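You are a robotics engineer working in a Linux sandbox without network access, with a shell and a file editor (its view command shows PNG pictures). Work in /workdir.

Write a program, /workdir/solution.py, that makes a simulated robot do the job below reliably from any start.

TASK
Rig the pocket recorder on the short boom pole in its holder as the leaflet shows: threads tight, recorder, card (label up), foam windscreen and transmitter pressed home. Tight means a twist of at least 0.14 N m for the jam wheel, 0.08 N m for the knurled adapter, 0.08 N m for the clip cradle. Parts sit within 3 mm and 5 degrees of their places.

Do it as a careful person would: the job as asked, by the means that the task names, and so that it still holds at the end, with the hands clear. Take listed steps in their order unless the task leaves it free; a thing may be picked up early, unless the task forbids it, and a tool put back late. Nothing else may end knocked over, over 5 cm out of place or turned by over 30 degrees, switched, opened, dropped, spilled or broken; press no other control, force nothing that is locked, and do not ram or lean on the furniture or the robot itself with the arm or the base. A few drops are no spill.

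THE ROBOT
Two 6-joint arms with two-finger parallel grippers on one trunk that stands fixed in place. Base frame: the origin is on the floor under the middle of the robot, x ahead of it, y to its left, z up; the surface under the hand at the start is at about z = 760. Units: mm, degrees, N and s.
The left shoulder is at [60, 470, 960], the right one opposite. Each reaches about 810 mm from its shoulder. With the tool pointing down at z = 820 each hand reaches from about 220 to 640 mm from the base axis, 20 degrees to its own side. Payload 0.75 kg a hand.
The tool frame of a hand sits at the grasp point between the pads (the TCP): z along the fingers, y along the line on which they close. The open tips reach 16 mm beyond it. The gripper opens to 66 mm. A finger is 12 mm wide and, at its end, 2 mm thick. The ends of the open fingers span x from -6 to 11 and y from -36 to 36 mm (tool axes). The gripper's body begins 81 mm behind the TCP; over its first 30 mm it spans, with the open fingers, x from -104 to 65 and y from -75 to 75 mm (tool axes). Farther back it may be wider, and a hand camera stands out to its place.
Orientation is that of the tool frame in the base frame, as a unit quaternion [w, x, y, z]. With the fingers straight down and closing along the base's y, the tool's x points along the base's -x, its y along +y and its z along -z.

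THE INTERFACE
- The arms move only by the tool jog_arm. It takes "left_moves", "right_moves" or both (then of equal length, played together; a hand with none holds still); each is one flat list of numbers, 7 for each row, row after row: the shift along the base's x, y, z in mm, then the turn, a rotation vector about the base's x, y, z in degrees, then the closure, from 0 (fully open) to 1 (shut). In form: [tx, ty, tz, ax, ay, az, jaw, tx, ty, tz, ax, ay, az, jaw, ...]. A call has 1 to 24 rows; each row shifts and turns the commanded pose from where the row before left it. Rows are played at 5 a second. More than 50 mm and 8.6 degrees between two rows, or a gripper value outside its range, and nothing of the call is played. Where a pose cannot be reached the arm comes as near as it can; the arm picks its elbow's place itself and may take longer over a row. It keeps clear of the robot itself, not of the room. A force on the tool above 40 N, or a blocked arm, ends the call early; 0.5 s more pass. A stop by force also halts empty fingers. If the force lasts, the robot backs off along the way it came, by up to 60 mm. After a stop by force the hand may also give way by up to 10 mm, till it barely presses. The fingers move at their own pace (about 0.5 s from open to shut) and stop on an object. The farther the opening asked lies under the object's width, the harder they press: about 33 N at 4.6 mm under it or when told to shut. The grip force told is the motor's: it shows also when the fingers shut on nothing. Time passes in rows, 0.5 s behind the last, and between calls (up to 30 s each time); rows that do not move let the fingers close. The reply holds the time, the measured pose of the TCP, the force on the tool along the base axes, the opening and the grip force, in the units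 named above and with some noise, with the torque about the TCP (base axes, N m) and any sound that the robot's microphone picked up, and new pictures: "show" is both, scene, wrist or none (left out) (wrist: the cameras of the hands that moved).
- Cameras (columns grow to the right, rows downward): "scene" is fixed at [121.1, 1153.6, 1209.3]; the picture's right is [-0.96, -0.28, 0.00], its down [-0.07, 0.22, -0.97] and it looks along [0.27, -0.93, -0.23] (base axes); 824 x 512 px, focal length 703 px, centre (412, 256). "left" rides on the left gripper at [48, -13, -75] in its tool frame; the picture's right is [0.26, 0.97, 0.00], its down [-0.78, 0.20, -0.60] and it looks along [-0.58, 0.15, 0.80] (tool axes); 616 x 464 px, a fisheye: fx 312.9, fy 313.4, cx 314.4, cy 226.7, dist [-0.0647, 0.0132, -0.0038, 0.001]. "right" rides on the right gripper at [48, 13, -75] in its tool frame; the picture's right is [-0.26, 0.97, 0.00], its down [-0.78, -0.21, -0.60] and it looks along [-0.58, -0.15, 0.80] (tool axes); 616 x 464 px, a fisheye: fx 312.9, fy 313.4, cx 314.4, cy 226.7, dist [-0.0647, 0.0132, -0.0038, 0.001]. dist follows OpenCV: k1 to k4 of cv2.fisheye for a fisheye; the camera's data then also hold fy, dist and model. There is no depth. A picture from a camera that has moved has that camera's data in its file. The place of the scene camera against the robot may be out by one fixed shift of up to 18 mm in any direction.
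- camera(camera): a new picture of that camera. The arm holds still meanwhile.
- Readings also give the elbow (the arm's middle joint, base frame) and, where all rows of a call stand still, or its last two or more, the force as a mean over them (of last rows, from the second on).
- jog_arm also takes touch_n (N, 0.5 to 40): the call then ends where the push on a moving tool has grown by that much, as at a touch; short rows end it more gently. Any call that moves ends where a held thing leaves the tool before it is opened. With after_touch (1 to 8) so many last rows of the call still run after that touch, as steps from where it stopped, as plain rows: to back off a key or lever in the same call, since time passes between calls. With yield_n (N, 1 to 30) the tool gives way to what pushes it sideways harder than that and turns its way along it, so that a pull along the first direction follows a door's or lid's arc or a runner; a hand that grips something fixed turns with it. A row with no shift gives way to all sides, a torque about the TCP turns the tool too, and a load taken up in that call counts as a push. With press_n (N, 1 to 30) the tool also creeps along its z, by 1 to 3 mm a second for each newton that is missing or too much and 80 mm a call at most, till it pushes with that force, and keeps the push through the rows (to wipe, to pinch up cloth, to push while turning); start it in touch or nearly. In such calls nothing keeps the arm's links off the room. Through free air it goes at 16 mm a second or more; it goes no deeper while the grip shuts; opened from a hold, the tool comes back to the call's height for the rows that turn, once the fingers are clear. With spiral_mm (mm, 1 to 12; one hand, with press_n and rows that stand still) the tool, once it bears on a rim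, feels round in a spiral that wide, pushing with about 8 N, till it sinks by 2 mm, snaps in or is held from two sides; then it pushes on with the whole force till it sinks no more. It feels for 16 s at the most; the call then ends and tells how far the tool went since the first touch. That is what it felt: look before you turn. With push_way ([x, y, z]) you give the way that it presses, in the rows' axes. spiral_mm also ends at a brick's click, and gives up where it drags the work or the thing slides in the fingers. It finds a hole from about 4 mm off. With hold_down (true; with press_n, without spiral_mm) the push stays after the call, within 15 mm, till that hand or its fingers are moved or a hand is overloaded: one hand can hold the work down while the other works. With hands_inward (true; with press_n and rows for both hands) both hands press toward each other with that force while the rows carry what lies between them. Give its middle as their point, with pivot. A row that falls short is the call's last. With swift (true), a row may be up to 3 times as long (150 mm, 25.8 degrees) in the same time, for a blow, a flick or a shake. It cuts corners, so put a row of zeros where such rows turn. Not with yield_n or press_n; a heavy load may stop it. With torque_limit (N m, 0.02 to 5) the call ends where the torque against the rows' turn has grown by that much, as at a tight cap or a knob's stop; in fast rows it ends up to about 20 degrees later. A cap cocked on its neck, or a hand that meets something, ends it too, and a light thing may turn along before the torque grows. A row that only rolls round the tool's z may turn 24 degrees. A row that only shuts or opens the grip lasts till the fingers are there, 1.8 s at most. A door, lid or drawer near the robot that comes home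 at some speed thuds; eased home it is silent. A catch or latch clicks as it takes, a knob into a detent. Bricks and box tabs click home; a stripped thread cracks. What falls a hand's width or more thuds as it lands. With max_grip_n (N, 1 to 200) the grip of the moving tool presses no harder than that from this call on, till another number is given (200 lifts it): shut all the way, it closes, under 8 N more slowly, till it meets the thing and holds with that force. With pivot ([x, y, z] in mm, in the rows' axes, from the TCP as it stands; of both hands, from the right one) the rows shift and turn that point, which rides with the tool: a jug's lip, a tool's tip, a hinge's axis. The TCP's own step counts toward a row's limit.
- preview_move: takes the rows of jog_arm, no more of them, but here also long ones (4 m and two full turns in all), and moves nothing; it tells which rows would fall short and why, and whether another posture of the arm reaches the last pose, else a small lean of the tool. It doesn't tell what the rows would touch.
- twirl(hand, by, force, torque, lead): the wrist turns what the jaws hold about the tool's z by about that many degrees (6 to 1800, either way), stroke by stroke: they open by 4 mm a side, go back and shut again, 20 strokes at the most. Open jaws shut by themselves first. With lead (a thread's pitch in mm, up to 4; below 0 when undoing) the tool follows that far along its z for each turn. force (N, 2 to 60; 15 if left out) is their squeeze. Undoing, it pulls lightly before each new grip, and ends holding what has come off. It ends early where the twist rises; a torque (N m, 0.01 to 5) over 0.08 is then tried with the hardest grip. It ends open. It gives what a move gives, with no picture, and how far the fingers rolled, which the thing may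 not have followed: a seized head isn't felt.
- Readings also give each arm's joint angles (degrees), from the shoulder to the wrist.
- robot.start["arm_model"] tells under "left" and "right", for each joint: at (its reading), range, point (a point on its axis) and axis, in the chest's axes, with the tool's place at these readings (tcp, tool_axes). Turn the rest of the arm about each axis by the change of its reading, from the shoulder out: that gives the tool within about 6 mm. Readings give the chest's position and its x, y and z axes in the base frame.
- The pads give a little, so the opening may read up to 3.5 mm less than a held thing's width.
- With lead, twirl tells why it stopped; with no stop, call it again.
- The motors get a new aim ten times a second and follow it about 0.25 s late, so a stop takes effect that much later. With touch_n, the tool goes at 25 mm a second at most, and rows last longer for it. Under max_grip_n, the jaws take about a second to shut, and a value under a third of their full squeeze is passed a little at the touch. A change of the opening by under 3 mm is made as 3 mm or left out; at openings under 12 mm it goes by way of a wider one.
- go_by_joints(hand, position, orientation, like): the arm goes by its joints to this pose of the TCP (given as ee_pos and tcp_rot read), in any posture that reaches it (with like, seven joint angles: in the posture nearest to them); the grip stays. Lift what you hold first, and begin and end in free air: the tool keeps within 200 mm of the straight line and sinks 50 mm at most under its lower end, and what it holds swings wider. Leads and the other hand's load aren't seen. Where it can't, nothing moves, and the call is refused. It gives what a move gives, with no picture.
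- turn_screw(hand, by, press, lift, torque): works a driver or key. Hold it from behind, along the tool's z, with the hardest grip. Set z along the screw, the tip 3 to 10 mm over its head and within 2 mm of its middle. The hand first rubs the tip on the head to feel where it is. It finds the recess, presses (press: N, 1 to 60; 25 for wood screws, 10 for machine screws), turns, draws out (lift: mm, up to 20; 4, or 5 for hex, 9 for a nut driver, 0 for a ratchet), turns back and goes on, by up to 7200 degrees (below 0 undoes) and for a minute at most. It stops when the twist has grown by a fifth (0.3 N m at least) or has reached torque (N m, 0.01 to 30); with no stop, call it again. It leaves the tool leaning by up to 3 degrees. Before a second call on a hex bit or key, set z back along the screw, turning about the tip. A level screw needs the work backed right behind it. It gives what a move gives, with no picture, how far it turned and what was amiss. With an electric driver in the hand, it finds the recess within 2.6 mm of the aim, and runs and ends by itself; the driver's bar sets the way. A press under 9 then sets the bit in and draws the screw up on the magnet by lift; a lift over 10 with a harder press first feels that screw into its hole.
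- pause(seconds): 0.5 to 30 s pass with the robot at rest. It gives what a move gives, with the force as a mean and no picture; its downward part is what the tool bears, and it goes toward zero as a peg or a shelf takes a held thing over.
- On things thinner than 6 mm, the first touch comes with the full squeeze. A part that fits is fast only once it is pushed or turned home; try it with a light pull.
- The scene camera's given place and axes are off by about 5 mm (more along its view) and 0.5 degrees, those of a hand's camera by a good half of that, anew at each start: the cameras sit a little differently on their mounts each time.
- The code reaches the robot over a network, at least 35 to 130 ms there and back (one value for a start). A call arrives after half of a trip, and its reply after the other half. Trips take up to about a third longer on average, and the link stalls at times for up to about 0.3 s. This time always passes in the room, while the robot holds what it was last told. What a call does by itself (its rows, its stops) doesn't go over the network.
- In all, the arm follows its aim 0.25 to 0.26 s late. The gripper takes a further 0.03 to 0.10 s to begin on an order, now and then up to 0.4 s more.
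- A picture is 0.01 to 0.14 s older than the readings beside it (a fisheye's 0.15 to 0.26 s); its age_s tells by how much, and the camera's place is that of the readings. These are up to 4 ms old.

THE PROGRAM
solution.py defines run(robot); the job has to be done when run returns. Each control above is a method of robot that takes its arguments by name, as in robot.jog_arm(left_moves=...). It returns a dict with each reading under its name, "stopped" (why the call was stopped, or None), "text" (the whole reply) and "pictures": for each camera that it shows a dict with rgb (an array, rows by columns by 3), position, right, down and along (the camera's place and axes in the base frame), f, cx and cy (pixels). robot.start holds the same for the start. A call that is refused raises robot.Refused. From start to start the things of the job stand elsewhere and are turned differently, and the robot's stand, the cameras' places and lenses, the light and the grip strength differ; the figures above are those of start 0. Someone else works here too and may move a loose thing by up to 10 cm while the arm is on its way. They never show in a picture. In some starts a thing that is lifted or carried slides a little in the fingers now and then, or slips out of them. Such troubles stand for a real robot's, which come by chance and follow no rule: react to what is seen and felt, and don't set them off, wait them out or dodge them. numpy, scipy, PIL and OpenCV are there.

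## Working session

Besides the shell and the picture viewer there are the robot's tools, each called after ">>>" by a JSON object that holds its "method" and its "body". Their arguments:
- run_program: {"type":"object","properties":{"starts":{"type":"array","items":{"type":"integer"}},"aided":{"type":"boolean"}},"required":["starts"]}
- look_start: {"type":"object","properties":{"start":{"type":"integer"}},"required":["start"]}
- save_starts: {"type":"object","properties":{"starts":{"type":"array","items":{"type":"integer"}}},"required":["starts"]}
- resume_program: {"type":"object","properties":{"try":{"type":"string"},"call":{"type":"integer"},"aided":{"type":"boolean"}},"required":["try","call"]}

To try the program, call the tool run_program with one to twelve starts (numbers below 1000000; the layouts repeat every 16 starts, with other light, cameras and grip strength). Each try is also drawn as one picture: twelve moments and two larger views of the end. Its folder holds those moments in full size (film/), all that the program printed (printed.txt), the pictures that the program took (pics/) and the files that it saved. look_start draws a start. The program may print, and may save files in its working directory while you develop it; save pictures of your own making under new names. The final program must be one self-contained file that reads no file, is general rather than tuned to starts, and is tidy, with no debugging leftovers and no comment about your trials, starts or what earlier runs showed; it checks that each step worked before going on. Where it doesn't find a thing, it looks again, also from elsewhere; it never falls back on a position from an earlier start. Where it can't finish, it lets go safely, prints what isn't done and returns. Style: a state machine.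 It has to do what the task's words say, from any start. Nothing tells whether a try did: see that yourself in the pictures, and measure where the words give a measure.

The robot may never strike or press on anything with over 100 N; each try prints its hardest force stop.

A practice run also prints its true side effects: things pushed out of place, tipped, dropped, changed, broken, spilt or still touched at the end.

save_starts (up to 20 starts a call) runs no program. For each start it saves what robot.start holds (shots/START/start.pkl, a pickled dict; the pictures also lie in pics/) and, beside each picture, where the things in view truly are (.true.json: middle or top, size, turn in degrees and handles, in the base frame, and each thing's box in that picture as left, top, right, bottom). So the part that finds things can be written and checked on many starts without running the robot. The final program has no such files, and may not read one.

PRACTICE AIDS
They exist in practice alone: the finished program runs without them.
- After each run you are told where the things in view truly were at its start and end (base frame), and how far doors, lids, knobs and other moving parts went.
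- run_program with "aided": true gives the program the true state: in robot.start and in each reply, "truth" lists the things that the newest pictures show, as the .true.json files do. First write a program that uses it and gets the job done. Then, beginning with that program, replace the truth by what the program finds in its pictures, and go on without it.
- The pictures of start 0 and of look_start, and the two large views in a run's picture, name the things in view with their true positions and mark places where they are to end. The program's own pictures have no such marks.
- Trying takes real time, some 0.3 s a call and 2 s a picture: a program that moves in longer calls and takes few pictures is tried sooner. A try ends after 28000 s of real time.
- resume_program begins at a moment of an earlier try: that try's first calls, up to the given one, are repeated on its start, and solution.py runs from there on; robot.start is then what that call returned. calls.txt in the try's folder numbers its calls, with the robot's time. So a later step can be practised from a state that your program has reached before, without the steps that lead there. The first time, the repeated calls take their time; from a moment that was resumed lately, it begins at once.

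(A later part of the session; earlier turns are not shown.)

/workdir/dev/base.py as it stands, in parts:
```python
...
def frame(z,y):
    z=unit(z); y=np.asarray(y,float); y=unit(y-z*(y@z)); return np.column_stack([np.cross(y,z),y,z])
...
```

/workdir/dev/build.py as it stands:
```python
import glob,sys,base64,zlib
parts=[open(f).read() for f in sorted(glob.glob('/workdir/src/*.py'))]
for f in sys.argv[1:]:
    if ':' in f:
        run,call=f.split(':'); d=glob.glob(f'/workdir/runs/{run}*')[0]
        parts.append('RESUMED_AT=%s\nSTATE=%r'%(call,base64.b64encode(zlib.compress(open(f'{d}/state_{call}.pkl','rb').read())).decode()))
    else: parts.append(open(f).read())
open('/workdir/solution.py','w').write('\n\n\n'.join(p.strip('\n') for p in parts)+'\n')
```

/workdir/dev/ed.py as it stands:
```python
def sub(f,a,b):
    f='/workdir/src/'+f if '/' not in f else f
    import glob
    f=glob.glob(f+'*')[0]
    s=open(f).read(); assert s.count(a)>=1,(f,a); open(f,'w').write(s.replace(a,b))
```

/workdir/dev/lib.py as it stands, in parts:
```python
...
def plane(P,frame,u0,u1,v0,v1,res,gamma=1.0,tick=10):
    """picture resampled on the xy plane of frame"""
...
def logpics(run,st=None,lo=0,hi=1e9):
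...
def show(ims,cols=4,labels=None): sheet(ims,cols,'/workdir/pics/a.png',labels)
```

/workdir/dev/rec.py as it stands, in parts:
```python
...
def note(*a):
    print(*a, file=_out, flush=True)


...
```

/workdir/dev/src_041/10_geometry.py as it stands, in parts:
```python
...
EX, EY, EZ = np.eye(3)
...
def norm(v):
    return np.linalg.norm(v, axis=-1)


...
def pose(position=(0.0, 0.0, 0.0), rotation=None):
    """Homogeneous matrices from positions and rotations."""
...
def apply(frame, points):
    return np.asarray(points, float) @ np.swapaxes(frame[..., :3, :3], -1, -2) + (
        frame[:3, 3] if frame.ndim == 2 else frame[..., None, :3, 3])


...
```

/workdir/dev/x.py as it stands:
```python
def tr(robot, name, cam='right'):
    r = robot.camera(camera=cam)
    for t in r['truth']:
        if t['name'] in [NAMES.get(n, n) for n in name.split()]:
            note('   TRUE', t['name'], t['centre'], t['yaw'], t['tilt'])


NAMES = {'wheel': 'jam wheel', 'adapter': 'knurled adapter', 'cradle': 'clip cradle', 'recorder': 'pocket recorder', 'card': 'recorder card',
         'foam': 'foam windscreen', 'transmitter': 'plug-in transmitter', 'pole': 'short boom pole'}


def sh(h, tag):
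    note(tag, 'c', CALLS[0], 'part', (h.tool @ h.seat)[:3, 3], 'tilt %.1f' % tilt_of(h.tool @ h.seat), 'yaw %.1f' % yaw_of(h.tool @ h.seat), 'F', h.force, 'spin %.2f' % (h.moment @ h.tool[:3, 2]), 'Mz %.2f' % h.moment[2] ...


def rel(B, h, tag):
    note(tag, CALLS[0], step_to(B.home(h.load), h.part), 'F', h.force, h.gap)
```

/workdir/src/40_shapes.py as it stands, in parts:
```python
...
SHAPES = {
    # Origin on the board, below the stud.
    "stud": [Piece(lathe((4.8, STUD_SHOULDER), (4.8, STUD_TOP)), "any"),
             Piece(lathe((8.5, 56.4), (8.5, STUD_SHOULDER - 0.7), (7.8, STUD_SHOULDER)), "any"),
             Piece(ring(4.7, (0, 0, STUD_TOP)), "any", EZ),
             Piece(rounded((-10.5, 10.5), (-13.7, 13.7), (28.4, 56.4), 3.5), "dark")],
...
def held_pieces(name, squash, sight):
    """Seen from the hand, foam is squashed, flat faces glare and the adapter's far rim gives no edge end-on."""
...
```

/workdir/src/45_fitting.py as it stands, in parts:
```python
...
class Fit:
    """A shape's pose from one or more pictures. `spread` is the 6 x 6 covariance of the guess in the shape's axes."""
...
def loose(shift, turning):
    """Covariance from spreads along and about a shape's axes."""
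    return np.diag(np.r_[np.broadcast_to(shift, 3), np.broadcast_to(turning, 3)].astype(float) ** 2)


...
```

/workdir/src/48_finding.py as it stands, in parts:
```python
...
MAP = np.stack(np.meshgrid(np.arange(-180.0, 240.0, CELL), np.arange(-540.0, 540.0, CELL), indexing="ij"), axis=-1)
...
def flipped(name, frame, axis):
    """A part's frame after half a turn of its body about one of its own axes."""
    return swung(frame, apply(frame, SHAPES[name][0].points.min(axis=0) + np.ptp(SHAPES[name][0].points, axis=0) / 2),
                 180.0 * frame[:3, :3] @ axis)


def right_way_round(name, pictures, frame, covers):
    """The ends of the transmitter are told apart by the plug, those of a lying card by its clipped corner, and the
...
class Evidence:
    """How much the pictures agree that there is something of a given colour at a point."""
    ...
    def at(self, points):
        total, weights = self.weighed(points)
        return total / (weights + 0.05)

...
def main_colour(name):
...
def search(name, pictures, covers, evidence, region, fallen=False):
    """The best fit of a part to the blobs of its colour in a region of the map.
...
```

```bash
cd /workdir/dev; sed -n 60,100p lib.py; cat > t26.py <<'EOF'
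from lib import *
ims=[]
for lo,hi,c in ((825,845,(-27.4,-262.7)),(885,900,(13.8,-13.7)),(915,935,(-81.6,-50.6))):
    for P in logpics(44,0,lo,hi)[:4]:
        ims.append(plane(P,pose((*c,2.1)),-28,28,-28,28,0.22,tick=100))
show(ims,4)
EOF
python t26.py
```

```text
    put('wheel',EZ,0,0); put('adapter',EY,T['adapter'][1]-90,2); put('cradle',TAIL_DOWN if T['cradle'][2]>10 else EZ,T['cradle'][1]+90,1)
    put('recorder',EZ,T['recorder'][1]+90,1); put('card',EZ,180,1); put('foam',EY,0,2); put('transmitter',EY,180,2)
    return out
def fake(st,cls=None):
    B=(cls or Handler)(FakeRobot(st)); T=truth(st); b=np.array(T['work board']['centre'],float); b[2]=771; B.board=b
    for h in B.hands.values(): h.calibration.terms[:3]=b
    B.parts=true_frames(st); B.fixtures=boxes_at(np.eye(4),[((-112,-100),(266,298),(0,16)),((-83,-67),(-300,-260),(0,14))])
    return B
def held(run,st,name):
    L=logpics(run,st); return [(i,P,L[i+1].e['seat'] if i+1<len(L) else P.e['seat']) for i,P in enumerate(L) if P.e['load']==name]
def show(ims,cols=4,labels=None): sheet(ims,cols,'/workdir/pics/a.png',labels)
```

View /workdir/pics/a.png

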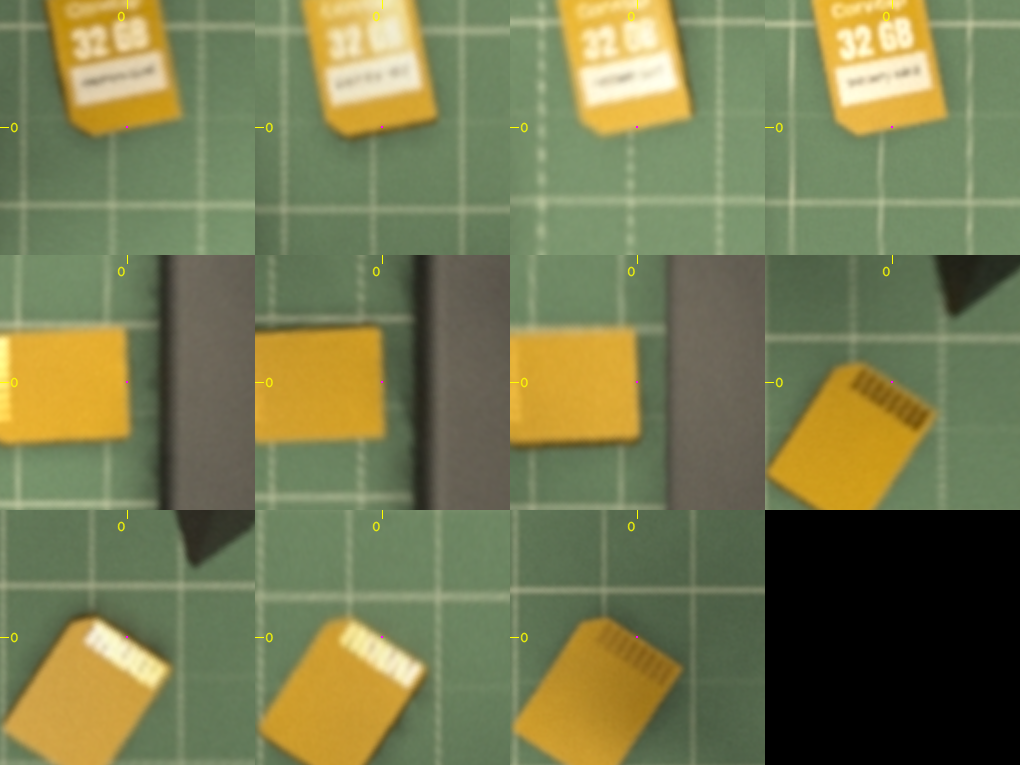

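```bash
cd /workdir/dev; cat > t26.py <<'EOF'
from lib import *
for lo,hi,c in ((825,845,(-27.4,-262.7)),(885,900,(13.8,-13.7)),(915,935,(-81.6,-50.6))):
    Ps=[P for P in logpics(44,0,lo,hi) if not P.e['load']][:3]
    ev=Evidence(Ps,main_colour('card'),())
    fit=search('card',Ps,(),ev,norm(MAP-c)<35,True)
    print(fit.merit,[ (ev.at(apply(flipped('card',fit.frame,a),[(10.7,0,1.3)]))) for a in (0*EX,EX,EY,EZ)])
EOF
python t26.py; grep -n "def tint_share" -A32 ../src/45*
```

```text
0.7497166212576545 [array([0.4]), array([0.98]), array([0.89]), array([0.98])]
0.7595849430208331 [array([0.98]), array([0.61]), array([0.77]), array([0.98])]
0.6741941172861498 [array([0.64]), array([0.98]), array([0.96]), array([0.34])]
8:def tint_share(colour, tint):
9-    """How well colours (scaled so that the board has its usual green) match a tint, from 0 to 1."""
10-    red, green, blue = np.moveaxis(np.log(colour + 4.0), -1, 0)
11-    grey = (1 - step_up(green - np.maximum(red, blue), 0.07, 0.16)) * (1 - step_up(np.abs(red - blue), 0.25, 0.45))
12-    if tint == "red":
13-        return step_up(red - green, 0.15, 0.4) * step_up(blue - green, -0.5, -0.25)
14-    if tint == "brass":
15-        return step_up(green - blue, 0.33, 0.6) * step_up(green - red, -0.45, -0.3)
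16-    if tint in ("yellow", "glaring yellow"):
17-        glare = step_up(np.minimum(red, green), 5.2, 5.4)
18-        return np.maximum(tint_share(colour, "brass"), glare * (0.5 if tint == "yellow" else 1.0))
19-    if tint == "glaring blue":
20-        return step_up(blue - red, 0.05, 0.2) * step_up(blue - green, -0.02, 0.08)
21-    if tint == "blue":
22-        return step_up(blue - red, 0.25, 0.5) * step_up(blue - green, 0.0, 0.15)
23-    if tint == "pale":
24-        return 0.3 * step_up(green, 3.2, 3.8) + 0.7 * grey * step_up(green, 3.6, 4.2)
25-    if tint == "steel":
26-        return 0.3 + 0.7 * grey
27-    if tint == "dark":
28-        return np.maximum(1 - step_up(green, 4.0, 5.0), 0.6 * grey * (1 - step_up(green, 5.0, 5.3)))
29-    if tint == "bright":
30-        return step_up(green, 4.0, 5.0)
31-    return np.ones_like(red)
32-
33-
34-def dense(polygon, eye, spacing):
35-    """Points along a closed polygon, so many radians apart as seen from a point, and the directions there."""
36-    sides, sights = np.roll(polygon, -1, axis=0) - polygon, unit(polygon - eye)
37-    lengths = norm(np.roll(sights, -1, axis=0) - sights) + 1e-9
38-    ends = np.cumsum(lengths)
39-    places = np.arange(max(8, int(ends[-1] / spacing))) + 0.5
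40-    places *= ends[-1] / len(places)
```

```bash
cd /workdir/dev; cat > t26.py <<'EOF'
from lib import *
for lo,hi,c in ((825,845,(-27.4,-262.7)),(885,900,(13.8,-13.7)),(915,935,(-81.6,-50.6))):
    Ps=[P for P in logpics(44,0,lo,hi) if not P.e['load']][:3]
    ev=Evidence(Ps,main_colour('card'),())
    fit=search('card',Ps,(),ev,norm(MAP-c)<35,True)
    for like in (lambda c:c[...,0],lambda c:c[...,0]-c[...,2],lambda c:c[...,0]-c[...,1]):
      e=Evidence(Ps,like,())
      for pt in ((10.7,0,1.3),(11,0,1)):
        print(pt,np.array([ (e.at(apply(flipped('card',fit.frame,a),[pt])))[0] for a in (0*EX,EX,EY,EZ)]))
    print()
EOF
python t26.py
```

```text
(10.7, 0, 1.3) [152.07 233.54 238.94 248.13]
(11, 0, 1) [139.03 220.7  224.4  235.9 ]
(10.7, 0, 1.3) [ 50.03 152.03 140.21 155.76]
(11, 0, 1) [ 28.7  131.38 125.87 137.54]
(10.7, 0, 1.3) [-7.26 32.86 30.04 34.51]
(11, 0, 1) [-17.51  25.62  25.14  28.03]

(10.7, 0, 1.3) [250.99 170.18 260.89 257.77]
(11, 0, 1) [233.7  151.69 247.82 245.22]
(10.7, 0, 1.3) [160.94  67.25 134.97 162.51]
(11, 0, 1) [139.25  40.9  124.65 141.92]
(10.7, 0, 1.3) [38.46 -0.86 28.83 38.8 ]
(11, 0, 1) [ 30.88 -12.95  25.29  31.68]

(10.7, 0, 1.3) [246.41 255.68 257.54 151.03]
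(11, 0, 1) [229.85 243.06 245.76 138.03]
(10.7, 0, 1.3) [105.81 165.53 167.75  50.31]
(11, 0, 1) [103.72 146.43 149.38  29.32]
(10.7, 0, 1.3) [20.55 40.21 41.58 -3.78]
(11, 0, 1) [ 19.16  33.76  35.38 -14.16]
```

```bash
cd /workdir/dev; cat > e.py <<'EOF'
from ed import sub
sub('48', '''    if name in ("card", "recorder") and frame[2, 2] < 0.9:
        fits = [Fit(pictures, held_pieces(name, 0.0, EY), flipped(name, frame, axis), loose(0.5, 1.0), (3, 2, 2), covers)
                for axis in (0 * EX, EX, EY, EZ)]
        note('corner', [(round(fit.quality, 2), fit.count) for fit in fits])
        return max(fits, key=lambda fit: (fit.quality - 0.35) * fit.count).frame
    return frame
''', '''    if name not in ("card", "recorder") or frame[2, 2] > 0.9:
        return frame
    frames = [flipped(name, frame, axis) for axis in (0 * EX, EX, EY, EZ)]
    if name == "card":
        not_yellow = Evidence(pictures, lambda colour: 100.0 - colour @ np.float32([1.0, -0.5, -0.5]), covers)
        note('corner', not_yellow.at(apply(np.array(frames), [CLIPPED_CORNER]))[:, 0])
        return frames[not_yellow.at(apply(np.array(frames), [CLIPPED_CORNER])).argmax()]
    fits = [Fit(pictures, SHAPES[name], other, loose(0.5, 1.0), (3, 2, 2), covers) for other in frames]
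    return max(fits, key=lambda fit: (fit.quality - 0.35) * fit.count).frame
''')
sub('40', '''JACK = np.array([0.0, -55.1, 18.2])
''', '''JACK = np.array([0.0, -55.1, 18.2])
CLIPPED_CORNER = np.array([10.7, 0.0, 1.3])
''')
sub('48', '"card": 0.33, "foam"', '"card": 0.38, "foam"')
EOF
python e.py; cat > t26.py <<'EOF'
from lib import *
for lo,hi,c in ((825,845,(-27.4,-262.7)),(885,900,(13.8,-13.7)),(915,935,(-81.6,-50.6))):
    Ps=[P for P in logpics(44,0,lo,hi) if not P.e['load']][:3]
    ev=Evidence(Ps,main_colour('card'),())
    fit=search('card',Ps,(),ev,norm(MAP-c)<35,True)
    print(right_way_round('card',Ps,fit.frame,())[:3].round(1).tolist())
EOF
python t26.py; python build.py rec.py x.py
```

```text
corner [77.17  6.02 13.34  3.4 ]
[[-1.0, -0.0, -0.2, -27.4], [-0.2, 0.0, 1.0, -262.7], [0.0, 1.0, -0.0, 2.0]]
corner [-1.22 65.41 16.62 -2.3 ]
[[0.0, -0.0, 1.0, -18.2], [-1.0, -0.0, 0.0, -15.0], [0.0, -1.0, -0.0, 2.7]]
corner [35.38 -4.18 -5.93 75.36]
[[-0.8, -0.0, -0.6, -81.6], [0.6, -0.0, -0.8, -50.6], [0.0, -1.0, 0.0, 1.2]]
```

>>> {"method": "run_program", "body": {"starts": [17,18,19,20,21,22,23,24], "aided": true}}

```text
start 17: the program ran to its end; ended at 1420 s after 949 calls; force stops 0; side effects: none; picture: runs/045_start17/film.png
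truly, at the start (base frame, mm): jam wheel middle [395.0, -178.0, 776.0], turned 3.0 degrees; knurled adapter middle [371.0, 249.0, 780.0], turned 47.0 degrees; clip cradle middle [382.0, 147.0, 791.0], turned 16.0 degrees; pocket recorder middle [455.0, -500.0, 786.0], turned 75.0 degrees; recorder card middle [338.0, -380.0, 789.0], turned -90.0 degrees; foam windscreen middle [488.0, -400.0, 792.0], turned -90.0 degrees; plug-in transmitter middle [325.0, -260.0, 779.0], turned -90.0 degrees; short boom pole middle [488.0, 57.0, 821.0], turned 180.0 degrees; work board middle [413.0, -100.0, 773.0], turned -90.0 degrees; fur windscreen middle [633.0, -142.0, 812.0], turned 12.0 degrees; rail clamp middle [620.0, -630.0, 798.0], slid to -0.0 (shut -35.0, open 135.0); audio recorder middle [722.0, -174.0, 801.0], turned 12.0 degrees; leaflet middle [687.0, 222.0, 893.0], turned -88.0 degrees; recorder cradle middle [746.0, -169.0, 800.0], turned 12.0 degrees
truly, at the end (base frame, mm): jam wheel middle [489.0, -100.0, 861.0], turned -36.0 degrees; knurled adapter middle [489.0, -100.0, 878.0], turned -176.0 degrees; clip cradle middle [489.0, -97.0, 902.0], turned -180.0 degrees; pocket recorder middle [489.0, -108.0, 918.0], turned 180.0 degrees; recorder card middle [471.0, -132.0, 919.0], turned 90.0 degrees; foam windscreen middle [489.0, -189.0, 918.0], turned 180.0 degrees; plug-in transmitter middle [489.0, -40.0, 922.0], turned 180.0 degrees; rail clamp middle [620.0, -630.0, 798.0], slid to -0.0 (shut -35.0, open 135.0); clapperboard middle [666.0, 608.0, 770.0], turned -81.0 degrees
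truly, parts that move: rail clamp slides from -35 (shut) to 135 (open) mm: -0 at the start, -0 to -0 on the way, -0 at the end; big lock collar turns from 0 (shut) to 120 (open) degrees: 0 at the start, 0 to 0 on the way, 0 at the end; small lock collar turns from 0 (shut) to 120 (open) degrees: 0 at the start, 0 to 0 on the way, 0 at the end; cable tie strap turns from 0 (shut) to 80 (open) degrees: -0 at the start, -0 to -0 on the way, -0 at the end; lock wheel turns from 0 (shut) to 180 (open) degrees: 0 at the start, 0 to 0 on the way, 0 at the end; record key slides from 0 (shut) to 1 (open) mm: -0 at the start, -0 to -0 on the way, -0 at the end; play key slides from 0 (shut) to 1 (open) mm: -0 at the start, -0 to -0 on the way, -0 at the end; stop key slides from 0 (shut) to 1 (open) mm: -0 at the start, -0 to -0 on the way, -0 at the end
start the cradle: the cradle slipped out of the fingers
The recorder is rigged.

start 18: the program ran to its end; ended at 1897 s after 1195 calls; force stops 0; side effects: none; picture: runs/045_start18/film.png
truly, at the start (base frame, mm): jam wheel middle [328.0, 138.0, 776.0], turned -132.0 degrees; knurled adapter middle [340.0, -85.0, 780.0], turned -173.0 degrees; clip cradle middle [346.0, 280.0, 790.0], turned -90.0 degrees; pocket recorder middle [471.0, -148.0, 786.0], turned 24.0 degrees; recorder card middle [338.0, -280.0, 789.0], turned -90.0 degrees; foam windscreen middle [488.0, -300.0, 792.0], turned -90.0 degrees; plug-in transmitter middle [325.0, -160.0, 779.0], turned -90.0 degrees; work board middle [413.0, 0.0, 773.0], turned -90.0 degrees; short boom pole middle [488.0, 157.0, 821.0], turned 180.0 degrees; leaflet middle [680.0, 311.0, 893.0], turned -87.0 degrees; fur windscreen middle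 [633.0, -55.0, 812.0], turned 13.0 degrees; card flap middle [736.0, -96.0, 836.0], turned to 0.9 degrees (shut 0.0, open 140.0); audio recorder middle [723.0, -85.0, 801.0], turned 13.0 degrees
truly, at the end (base frame, mm): jam wheel middle [489.0, 0.0, 861.0], turned -10.0 degrees; clip cradle middle [489.0, 2.0, 902.0], turned -180.0 degrees; pocket recorder middle [489.0, -9.0, 918.0], turned 180.0 degrees; recorder card middle [470.0, -32.0, 919.0], turned 90.0 degrees; foam windscreen middle [488.0, -89.0, 918.0], turned 180.0 degrees; plug-in transmitter middle [489.0, 59.0, 922.0], turned 179.0 degrees; rail clamp middle [620.0, -530.0, 798.0], slid to -0.0 (shut -35.0, open 135.0); desk stand clutch middle [660.0, -760.0, 886.0], turned to 0.0 degrees (shut 0.0, open 120.0); desk stand column middle [660.0, -760.0, 868.0], slid to -0.0 (shut 0.0, open 65.0)
truly, parts that move: card flap turns from 0 (shut) to 140 (open) degrees: 0.9 at the start, 0.9 to 0.9 on the way, 0.9 at the end; rail clamp slides from -35 (shut) to 135 (open) mm: -0 at the start, -0 to -0 on the way, -0 at the end; desk stand column slides from 0 (shut) to 65 (open) mm: -0 at the start, -0 to -0 on the way, -0 at the end; big lock collar turns from 0 (shut) to 120 (open) degrees: 0 at the start, 0 to 0 on the way, 0 at the end; small lock collar turns from 0 (shut) to 120 (open) degrees: 0 at the start, 0 to 0 on the way, 0 at the end; cable tie strap turns from 0 (shut) to 80 (open) degrees: -0 at the start, -0 to -0 on the way, -0 at the end; desk stand clutch turns from 0 (shut) to 120 (open) degrees: 0 at the start, 0 to 0 on the way, 0 at the end; lock wheel turns from 0 (shut) to 180 (open) degrees: 0 at the start, 0 to 0 on the way, 0 at the end
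press the card home: the card is not home
The recorder is rigged.

start 19: the program ran to its end; ended at 1333 s after 895 calls; force stops 0; side effects: none; picture: runs/045_start19/film.png
truly, at the start (base frame, mm): jam wheel middle [368.0, -124.0, 776.0], turned 106.0 degrees; knurled adapter middle [397.0, -190.0, 780.0], turned 5.0 degrees; clip cradle middle [360.0, 206.0, 791.0], turned -140.0 degrees; pocket recorder middle [391.0, -541.0, 786.0], turned 76.0 degrees; recorder card middle [338.0, -430.0, 789.0], turned -90.0 degrees; foam windscreen middle [488.0, -450.0, 792.0], turned -90.0 degrees; plug-in transmitter middle [325.0, -310.0, 779.0], turned -90.0 degrees; short boom pole middle [488.0, 8.0, 821.0], turned -180.0 degrees; work board middle [413.0, -150.0, 773.0], turned -90.0 degrees; leaflet middle [698.0, 169.0, 893.0], turned -86.0 degrees; fur windscreen middle [657.0, -197.0, 812.0], turned 14.0 degrees
truly, at the end (base frame, mm): jam wheel middle [489.0, -150.0, 861.0], turned 95.0 degrees; knurled adapter middle [489.0, -150.0, 878.0], turned -178.0 degrees; clip cradle middle [489.0, -148.0, 902.0], turned -180.0 degrees; pocket recorder middle [489.0, -159.0, 918.0], turned -180.0 degrees; recorder card middle [471.0, -182.0, 919.0], turned 90.0 degrees; foam windscreen middle [489.0, -239.0, 918.0], turned -180.0 degrees; plug-in transmitter middle [489.0, -91.0, 922.0], turned -180.0 degrees; rail clamp middle [620.0, -680.0, 798.0], slid to -0.0 (shut -35.0, open 135.0); clapperboard middle [663.0, 554.0, 770.0], turned -79.0 degrees
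truly, parts that move: rail clamp slides from -35 (shut) to 135 (open) mm: -0 at the start, -0 to -0 on the way, -0 at the end; clapper stick turns from 0 (shut) to 45 (open) degrees: 0 at the start, 0 to 0 on the way, 0 at the end; big lock collar turns from 0 (shut) to 120 (open) degrees: 0 at the start, 0 to 0 on the way, 0 at the end; small lock collar turns from 0 (shut) to 120 (open) degrees: 0 at the start, 0 to 0 on the way, 0 at the end; cable tie strap turns from 0 (shut) to 80 (open) degrees: -0 at the start, -0 to -0 on the way, -0 at the end; lock wheel turns from 0 (shut) to 180 (open) degrees: 0 at the start, 0 to 0 on the way, 0 at the end; red wing screw turns from 0 (shut) to 120 (open) degrees: 0 at the start, 0 to 0 on the way, 0 at the end; level rocker turns from 0 (shut) to 8 (open) degrees: -0 at the start, -0 to -0 on the way, -0 at the end
The recorder is rigged.

start 20: the program ran to its end; ended at 1587 s after 1015 calls; force stops 0; side effects: none; picture: runs/045_start20/film.png
truly, at the start (base frame, mm): jam wheel middle [335.0, 183.0, 776.0], turned -141.0 degrees; knurled adapter middle [260.0, 136.0, 780.0], turned 18.0 degrees; clip cradle middle [276.0, 324.0, 791.0], turned -11.0 degrees; pocket recorder middle [414.0, -220.0, 786.0], turned 142.0 degrees; recorder card middle [288.0, -330.0, 789.0], turned -90.0 degrees; foam windscreen middle [438.0, -350.0, 792.0], turned -90.0 degrees; plug-in transmitter middle [275.0, -210.0, 779.0], turned -90.0 degrees; short boom pole middle [438.0, 107.0, 821.0], turned 180.0 degrees; work board middle [363.0, -50.0, 773.0], turned -90.0 degrees; leaflet middle [624.0, 291.0, 893.0], turned -88.0 degrees; fur windscreen middle [570.0, -73.0, 812.0], turned 12.0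 degrees
truly, at the end (base frame, mm): jam wheel middle [439.0, -50.0, 861.0], turned -79.0 degrees; knurled adapter middle [439.0, -50.0, 878.0], turned -180.0 degrees; clip cradle middle [439.0, -47.0, 902.0], turned -179.0 degrees; pocket recorder middle [439.0, -58.0, 918.0], turned -179.0 degrees; recorder card middle [421.0, -82.0, 919.0], turned 91.0 degrees; foam windscreen middle [440.0, -139.0, 918.0], turned -179.0 degrees; plug-in transmitter middle [438.0, 10.0, 922.0], turned -180.0 degrees; rail clamp middle [570.0, -580.0, 798.0], slid to -0.0 (shut -35.0, open 135.0); desk stand clutch middle [610.0, -810.0, 886.0], turned to 0.0 degrees (shut 0.0, open 120.0); desk stand column middle [610.0, -810.0, 868.0], slid to -0.0 (shut 0.0, open 65.0); clapperboard middle [603.0, 677.0, 770.0], turned -81.0 degrees; leaflet middle [624.0, 291.0, 893.0], turned -88.0 degrees
truly, parts that move: rail clamp slides from -35 (shut) to 135 (open) mm: -0 at the start, -0 to -0 on the way, -0 at the end; desk stand clutch turns from 0 (shut) to 120 (open) degrees: 0 at the start, 0 to 0 on the way, 0 at the end; desk stand column slides from 0 (shut) to 65 (open) mm: -0 at the start, -0 to -0 on the way, -0 at the end; cable tie strap turns from 0 (shut) to 80 (open) degrees: -0 at the start, -0 to -0 on the way, -0 at the end; small lock collar turns from 0 (shut) to 120 (open) degrees: 0 at the start, 0 to 0 on the way, 0 at the end; big lock collar turns from 0 (shut) to 120 (open) degrees: 0 at the start, 0 to 0 on the way, 0 at the end; level rocker turns from 0 (shut) to 8 (open) degrees: -0 at the start, -0 to -0 on the way, -0 at the end; lock wheel turns from 0 (shut) to 180 (open) degrees: 0 at the start, 0 to 0 on the way, 0 at the end
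set in the transmitter: no free way
The recorder is rigged.

start 21: the program ran to its end; ended at 1766 s after 1132 calls; force stops 0; side effects: none; picture: runs/045_start21/film.png
truly, at the start (base frame, mm): jam wheel middle [310.0, 80.0, 776.0], turned -45.0 degrees; knurled adapter middle [401.0, 350.0, 780.0], turned 24.0 degrees; clip cradle middle [346.0, 280.0, 790.0], turned -90.0 degrees; pocket recorder middle [344.0, -36.0, 786.0], turned -72.0 degrees; recorder card middle [338.0, -280.0, 789.0], turned -90.0 degrees; foam windscreen middle [488.0, -300.0, 792.0], turned -90.0 degrees; plug-in transmitter middle [325.0, -160.0, 779.0], turned -90.0 degrees; short boom pole middle [488.0, 157.0, 821.0], turned 180.0 degrees; work board middle [413.0, 0.0, 773.0], turned -90.0 degrees; leaflet middle [680.0, 275.0, 893.0], turned -90.0 degrees; fur windscreen middle [615.0, -88.0, 812.0], turned 10.0 degrees
truly, at the end (base frame, mm): jam wheel middle [489.0, 0.0, 861.0], turned -62.0 degrees; knurled adapter middle [489.0, 0.0, 878.0], turned 119.0 degrees; clip cradle middle [489.0, 3.0, 902.0], turned 179.0 degrees; pocket recorder middle [489.0, -8.0, 918.0], turned 179.0 degrees; recorder card middle [470.0, -31.0, 919.0], turned 89.0 degrees; foam windscreen middle [488.0, -89.0, 918.0], turned 179.0 degrees; plug-in transmitter middle [490.0, 60.0, 922.0], turned 179.0 degrees; rail clamp middle [620.0, -530.0, 798.0], slid to -0.0 (shut -35.0, open 135.0); desk stand clutch middle [660.0, -760.0, 886.0], turned to 0.0 degrees (shut 0.0, open 120.0); desk stand column middle [660.0, -760.0, 868.0], slid to -0.0 (shut 0.0, open 65.0)
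truly, parts that move: rail clamp slides from -35 (shut) to 135 (open) mm: -0 at the start, -0 to -0 on the way, -0 at the end; desk stand clutch turns from 0 (shut) to 120 (open) degrees: 0 at the start, 0 to 0 on the way, 0 at the end; desk stand column slides from 0 (shut) to 65 (open) mm: -0 at the start, -0 to -0 on the way, -0 at the end; clapper stick turns from 0 (shut) to 45 (open) degrees: 0 at the start, 0 to 0 on the way, 0 at the end; cable tie strap turns from 0 (shut) to 80 (open) degrees: -0 at the start, -0 to -0 on the way, -0 at the end; small lock collar turns from 0 (shut) to 120 (open) degrees: 0 at the start, 0 to 0 on the way, 0 at the end; big lock collar turns from 0 (shut) to 120 (open) degrees: 0 at the start, 0 to 0 on the way, 0 at the end; level rocker turns from 0 (shut) to 8 (open) degrees: -0 at the start, -0 to -0 on the way, -0 at the end
The recorder is rigged.

start 22: the program ran to its end; ended at 1660 s after 1017 calls; force stops 0; side effects: none; picture: runs/045_start22/film.png
truly, at the start (base frame, mm): jam wheel middle [323.0, -220.0, 776.0], turned -96.0 degrees; knurled adapter middle [352.0, 64.0, 780.0], turned 8.0 degrees; clip cradle middle [359.0, 142.0, 790.0], turned -86.0 degrees; pocket recorder middle [469.0, -306.0, 786.0], turned 23.0 degrees; recorder card middle [338.0, -430.0, 789.0], turned -90.0 degrees; foam windscreen middle [488.0, -450.0, 792.0], turned -90.0 degrees; plug-in transmitter middle [325.0, -310.0, 779.0], turned -90.0 degrees; short boom pole middle [488.0, 7.0, 821.0], turned 180.0 degrees; work board middle [413.0, -150.0, 773.0], turned -90.0 degrees; fur windscreen middle [625.0, -177.0, 812.0], turned 11.0 degrees
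truly, at the end (base frame, mm): jam wheel middle [489.0, -150.0, 861.0], turned 55.0 degrees; knurled adapter middle [489.0, -150.0, 878.0], turned -176.0 degrees; clip cradle middle [489.0, -148.0, 902.0], turned -180.0 degrees; pocket recorder middle [489.0, -159.0, 918.0], turned -180.0 degrees; recorder card middle [470.0, -182.0, 919.0], turned 90.0 degrees; foam windscreen middle [490.0, -239.0, 918.0], turned -180.0 degrees; plug-in transmitter middle [489.0, -91.0, 922.0], turned 180.0 degrees; rail clamp middle [620.0, -680.0, 798.0], slid to -0.0 (shut -35.0, open 135.0); clapperboard middle [668.0, 573.0, 770.0], turned -82.0 degrees
truly, parts that move: rail clamp slides from -35 (shut) to 135 (open) mm: -0 at the start, -0 to -0 on the way, -0 at the end; clapper stick turns from 0 (shut) to 45 (open) degrees: 0 at the start, 0 to 0 on the way, 0 at the end; big lock collar turns from 0 (shut) to 120 (open) degrees: 0 at the start, 0 to 0 on the way, 0 at the end; small lock collar turns from 0 (shut) to 120 (open) degrees: 0 at the start, 0 to 0 on the way, 0 at the end; cable tie strap turns from 0 (shut) to 80 (open) degrees: -0 at the start, -0 to -0 on the way, -0 at the end; level rocker turns from 0 (shut) to 8 (open) degrees: -0 at the start, -0 to -0 on the way, -0 at the end; lock wheel turns from 0 (shut) to 180 (open) degrees: 0 at the start, 0 to 0 on the way, 0 at the end; record key slides from 0 (shut) to 1 (open) mm: -0 at the start, -0 to -0 on the way, -0 at the end
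The recorder is rigged.

start 23: the program ran to its end; ended at 1471 s after 974 calls; force stops 0; side effects: none; picture: runs/045_start23/film.png
truly, at the start (base frame, mm): jam wheel middle [325.0, 307.0, 776.0], turned -74.0 degrees; knurled adapter middle [328.0, 252.0, 780.0], turned -84.0 degrees; clip cradle middle [361.0, 25.0, 791.0], turned 137.0 degrees; pocket recorder middle [416.0, -212.0, 786.0], turned -152.0 degrees; recorder card middle [338.0, -330.0, 789.0], turned -90.0 degrees; foam windscreen middle [488.0, -350.0, 792.0], turned -90.0 degrees; plug-in transmitter middle [325.0, -210.0, 779.0], turned -90.0 degrees; short boom pole middle [488.0, 107.0, 821.0], turned 180.0 degrees; work board middle [413.0, -50.0, 773.0], turned -90.0 degrees; fur windscreen middle [617.0, -95.0, 812.0], turned 10.0 degrees; leaflet middle [680.0, 268.0, 893.0], turned -90.0 degrees
truly, at the end (base frame, mm): jam wheel middle [490.0, -50.0, 861.0], turned 171.0 degrees; knurled adapter middle [490.0, -50.0, 878.0], turned -175.0 degrees; clip cradle middle [490.0, -47.0, 902.0], turned -180.0 degrees; pocket recorder middle [490.0, -58.0, 918.0], turned 179.0 degrees; recorder card middle [471.0, -82.0, 919.0], turned 90.0 degrees; foam windscreen middle [489.0, -139.0, 918.0], turned 179.0 degrees; plug-in transmitter middle [490.0, 10.0, 922.0], turned 179.0 degrees; rail clamp middle [620.0, -580.0, 798.0], slid to -0.0 (shut -35.0, open 135.0); red wing screw middle [620.0, -637.0, 796.0], turned to 0.0 degrees (shut 0.0, open 120.0); desk stand clutch middle [660.0, -810.0, 886.0], turned to 0.0 degrees (shut 0.0, open 120.0); desk stand column middle [660.0, -810.0, 868.0], slid to -0.0 (shut 0.0, open 65.0)
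truly, parts that move: rail clamp slides from -35 (shut) to 135 (open) mm: -0 at the start, -0 to -0 on the way, -0 at the end; desk stand clutch turns from 0 (shut) to 120 (open) degrees: 0 at the start, 0 to 0 on the way, 0 at the end; desk stand column slides from 0 (shut) to 65 (open) mm: -0 at the start, -0 to -0 on the way, -0 at the end; cable tie strap turns from 0 (shut) to 80 (open) degrees: -0 at the start, -0 to -0 on the way, -0 at the end; small lock collar turns from 0 (shut) to 120 (open) degrees: 0 at the start, 0 to 0 on the way, 0 at the end; big lock collar turns from 0 (shut) to 120 (open) degrees: 0 at the start, 0 to 0 on the way, 0 at the end; lock wheel turns from 0 (shut) to 180 (open) degrees: 0 at the start, 0 to 0 on the way, 0 at the end; card flap turns from 0 (shut) to 140 (open) degrees: 0.9 at the start, 0.9 to 0.9 on the way, 0.9 at the end
The recorder is rigged.

start 24: the program ran to its end; ended at 1740 s after 1148 calls; force stops 0; side effects: none; picture: runs/045_start24/film.png
truly, at the start (base frame, mm): jam wheel middle [312.0, 169.0, 776.0], turned -129.0 degrees; knurled adapter middle [401.0, 97.0, 780.0], turned -113.0 degrees; clip cradle middle [356.0, 303.0, 791.0], turned -153.0 degrees; pocket recorder middle [449.0, -101.0, 786.0], turned -105.0 degrees; recorder card middle [338.0, -180.0, 789.0], turned -90.0 degrees; foam windscreen middle [488.0, -200.0, 792.0], turned -90.0 degrees; plug-in transmitter middle [325.0, -60.0, 779.0], turned -90.0 degrees; work board middle [413.0, 100.0, 773.0], turned -90.0 degrees; short boom pole middle [488.0, 257.0, 821.0], turned 180.0 degrees; fur windscreen middle [652.0, 57.0, 812.0], turned 14.0 degrees; audio recorder middle [743.0, 30.0, 801.0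], turned 14.0 degrees; leaflet middle [690.0, 424.0, 893.0], turned -86.0 degrees; card flap middle [756.0, 20.0, 836.0], turned to 0.9 degrees (shut 0.0, open 140.0); record key middle [752.0, 7.0, 821.0], slid to -0.0 (shut 0.0, open 1.0); play key middle [751.0, 7.0, 801.0], slid to -0.0 (shut 0.0, open 1.0)
truly, at the end (base frame, mm): jam wheel middle [490.0, 99.0, 861.0], turned 3.0 degrees; knurled adapter middle [490.0, 99.0, 878.0], turned 165.0 degrees; clip cradle middle [490.0, 101.0, 902.0], turned -180.0 degrees; pocket recorder middle [490.0, 90.0, 918.0], turned -180.0 degrees; recorder card middle [471.0, 67.0, 919.0], turned 90.0 degrees; foam windscreen middle [491.0, 10.0, 918.0], turned -180.0 degrees; plug-in transmitter middle [490.0, 159.0, 922.0], turned -180.0 degrees; desk stand clutch middle [660.0, -660.0, 886.0], turned to 0.0 degrees (shut 0.0, open 120.0); desk stand column middle [660.0, -660.0, 868.0], slid to -0.0 (shut 0.0, open 65.0); short boom pole middle [490.0, 256.0, 821.0], turned -180.0 degrees; leaflet middle [690.0, 424.0, 893.0], turned -86.0 degrees
truly, parts that move: card flap turns from 0 (shut) to 140 (open) degrees: 0.9 at the start, 0.9 to 0.9 on the way, 0.9 at the end; record key slides from 0 (shut) to 1 (open) mm: -0 at the start, -0 to -0 on the way, -0 at the end; play key slides from 0 (shut) to 1 (open) mm: -0 at the start, -0 to -0 on the way, -0 at the end; red wing screw turns from 0 (shut) to 120 (open) degrees: 0 at the start, 0 to 0 on the way, 0 at the end; rail clamp slides from -35 (shut) to 135 (open) mm: -0 at the start, -0 to -0 on the way, -0 at the end; clapper stick turns from 0 (shut) to 45 (open) degrees: 0 at the start, 0 to 0 on the way, 0 at the end; cable tie strap turns from 0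 (shut) to 80 (open) degrees: -0 at the start, -0 to -0 on the way, -0 at the end; small lock collar turns from 0 (shut) to 120 (open) degrees: 0 at the start, 0 to 0 on the way, 0 at the end
press the card home: the card is not home
set on the foam: the front of the foam was not seen
set on the foam: the front of the foam was not seen
set on the foam: the front of the foam was not seen
press the transmitter home: the transmitter is not home
The recorder is rigged.
```

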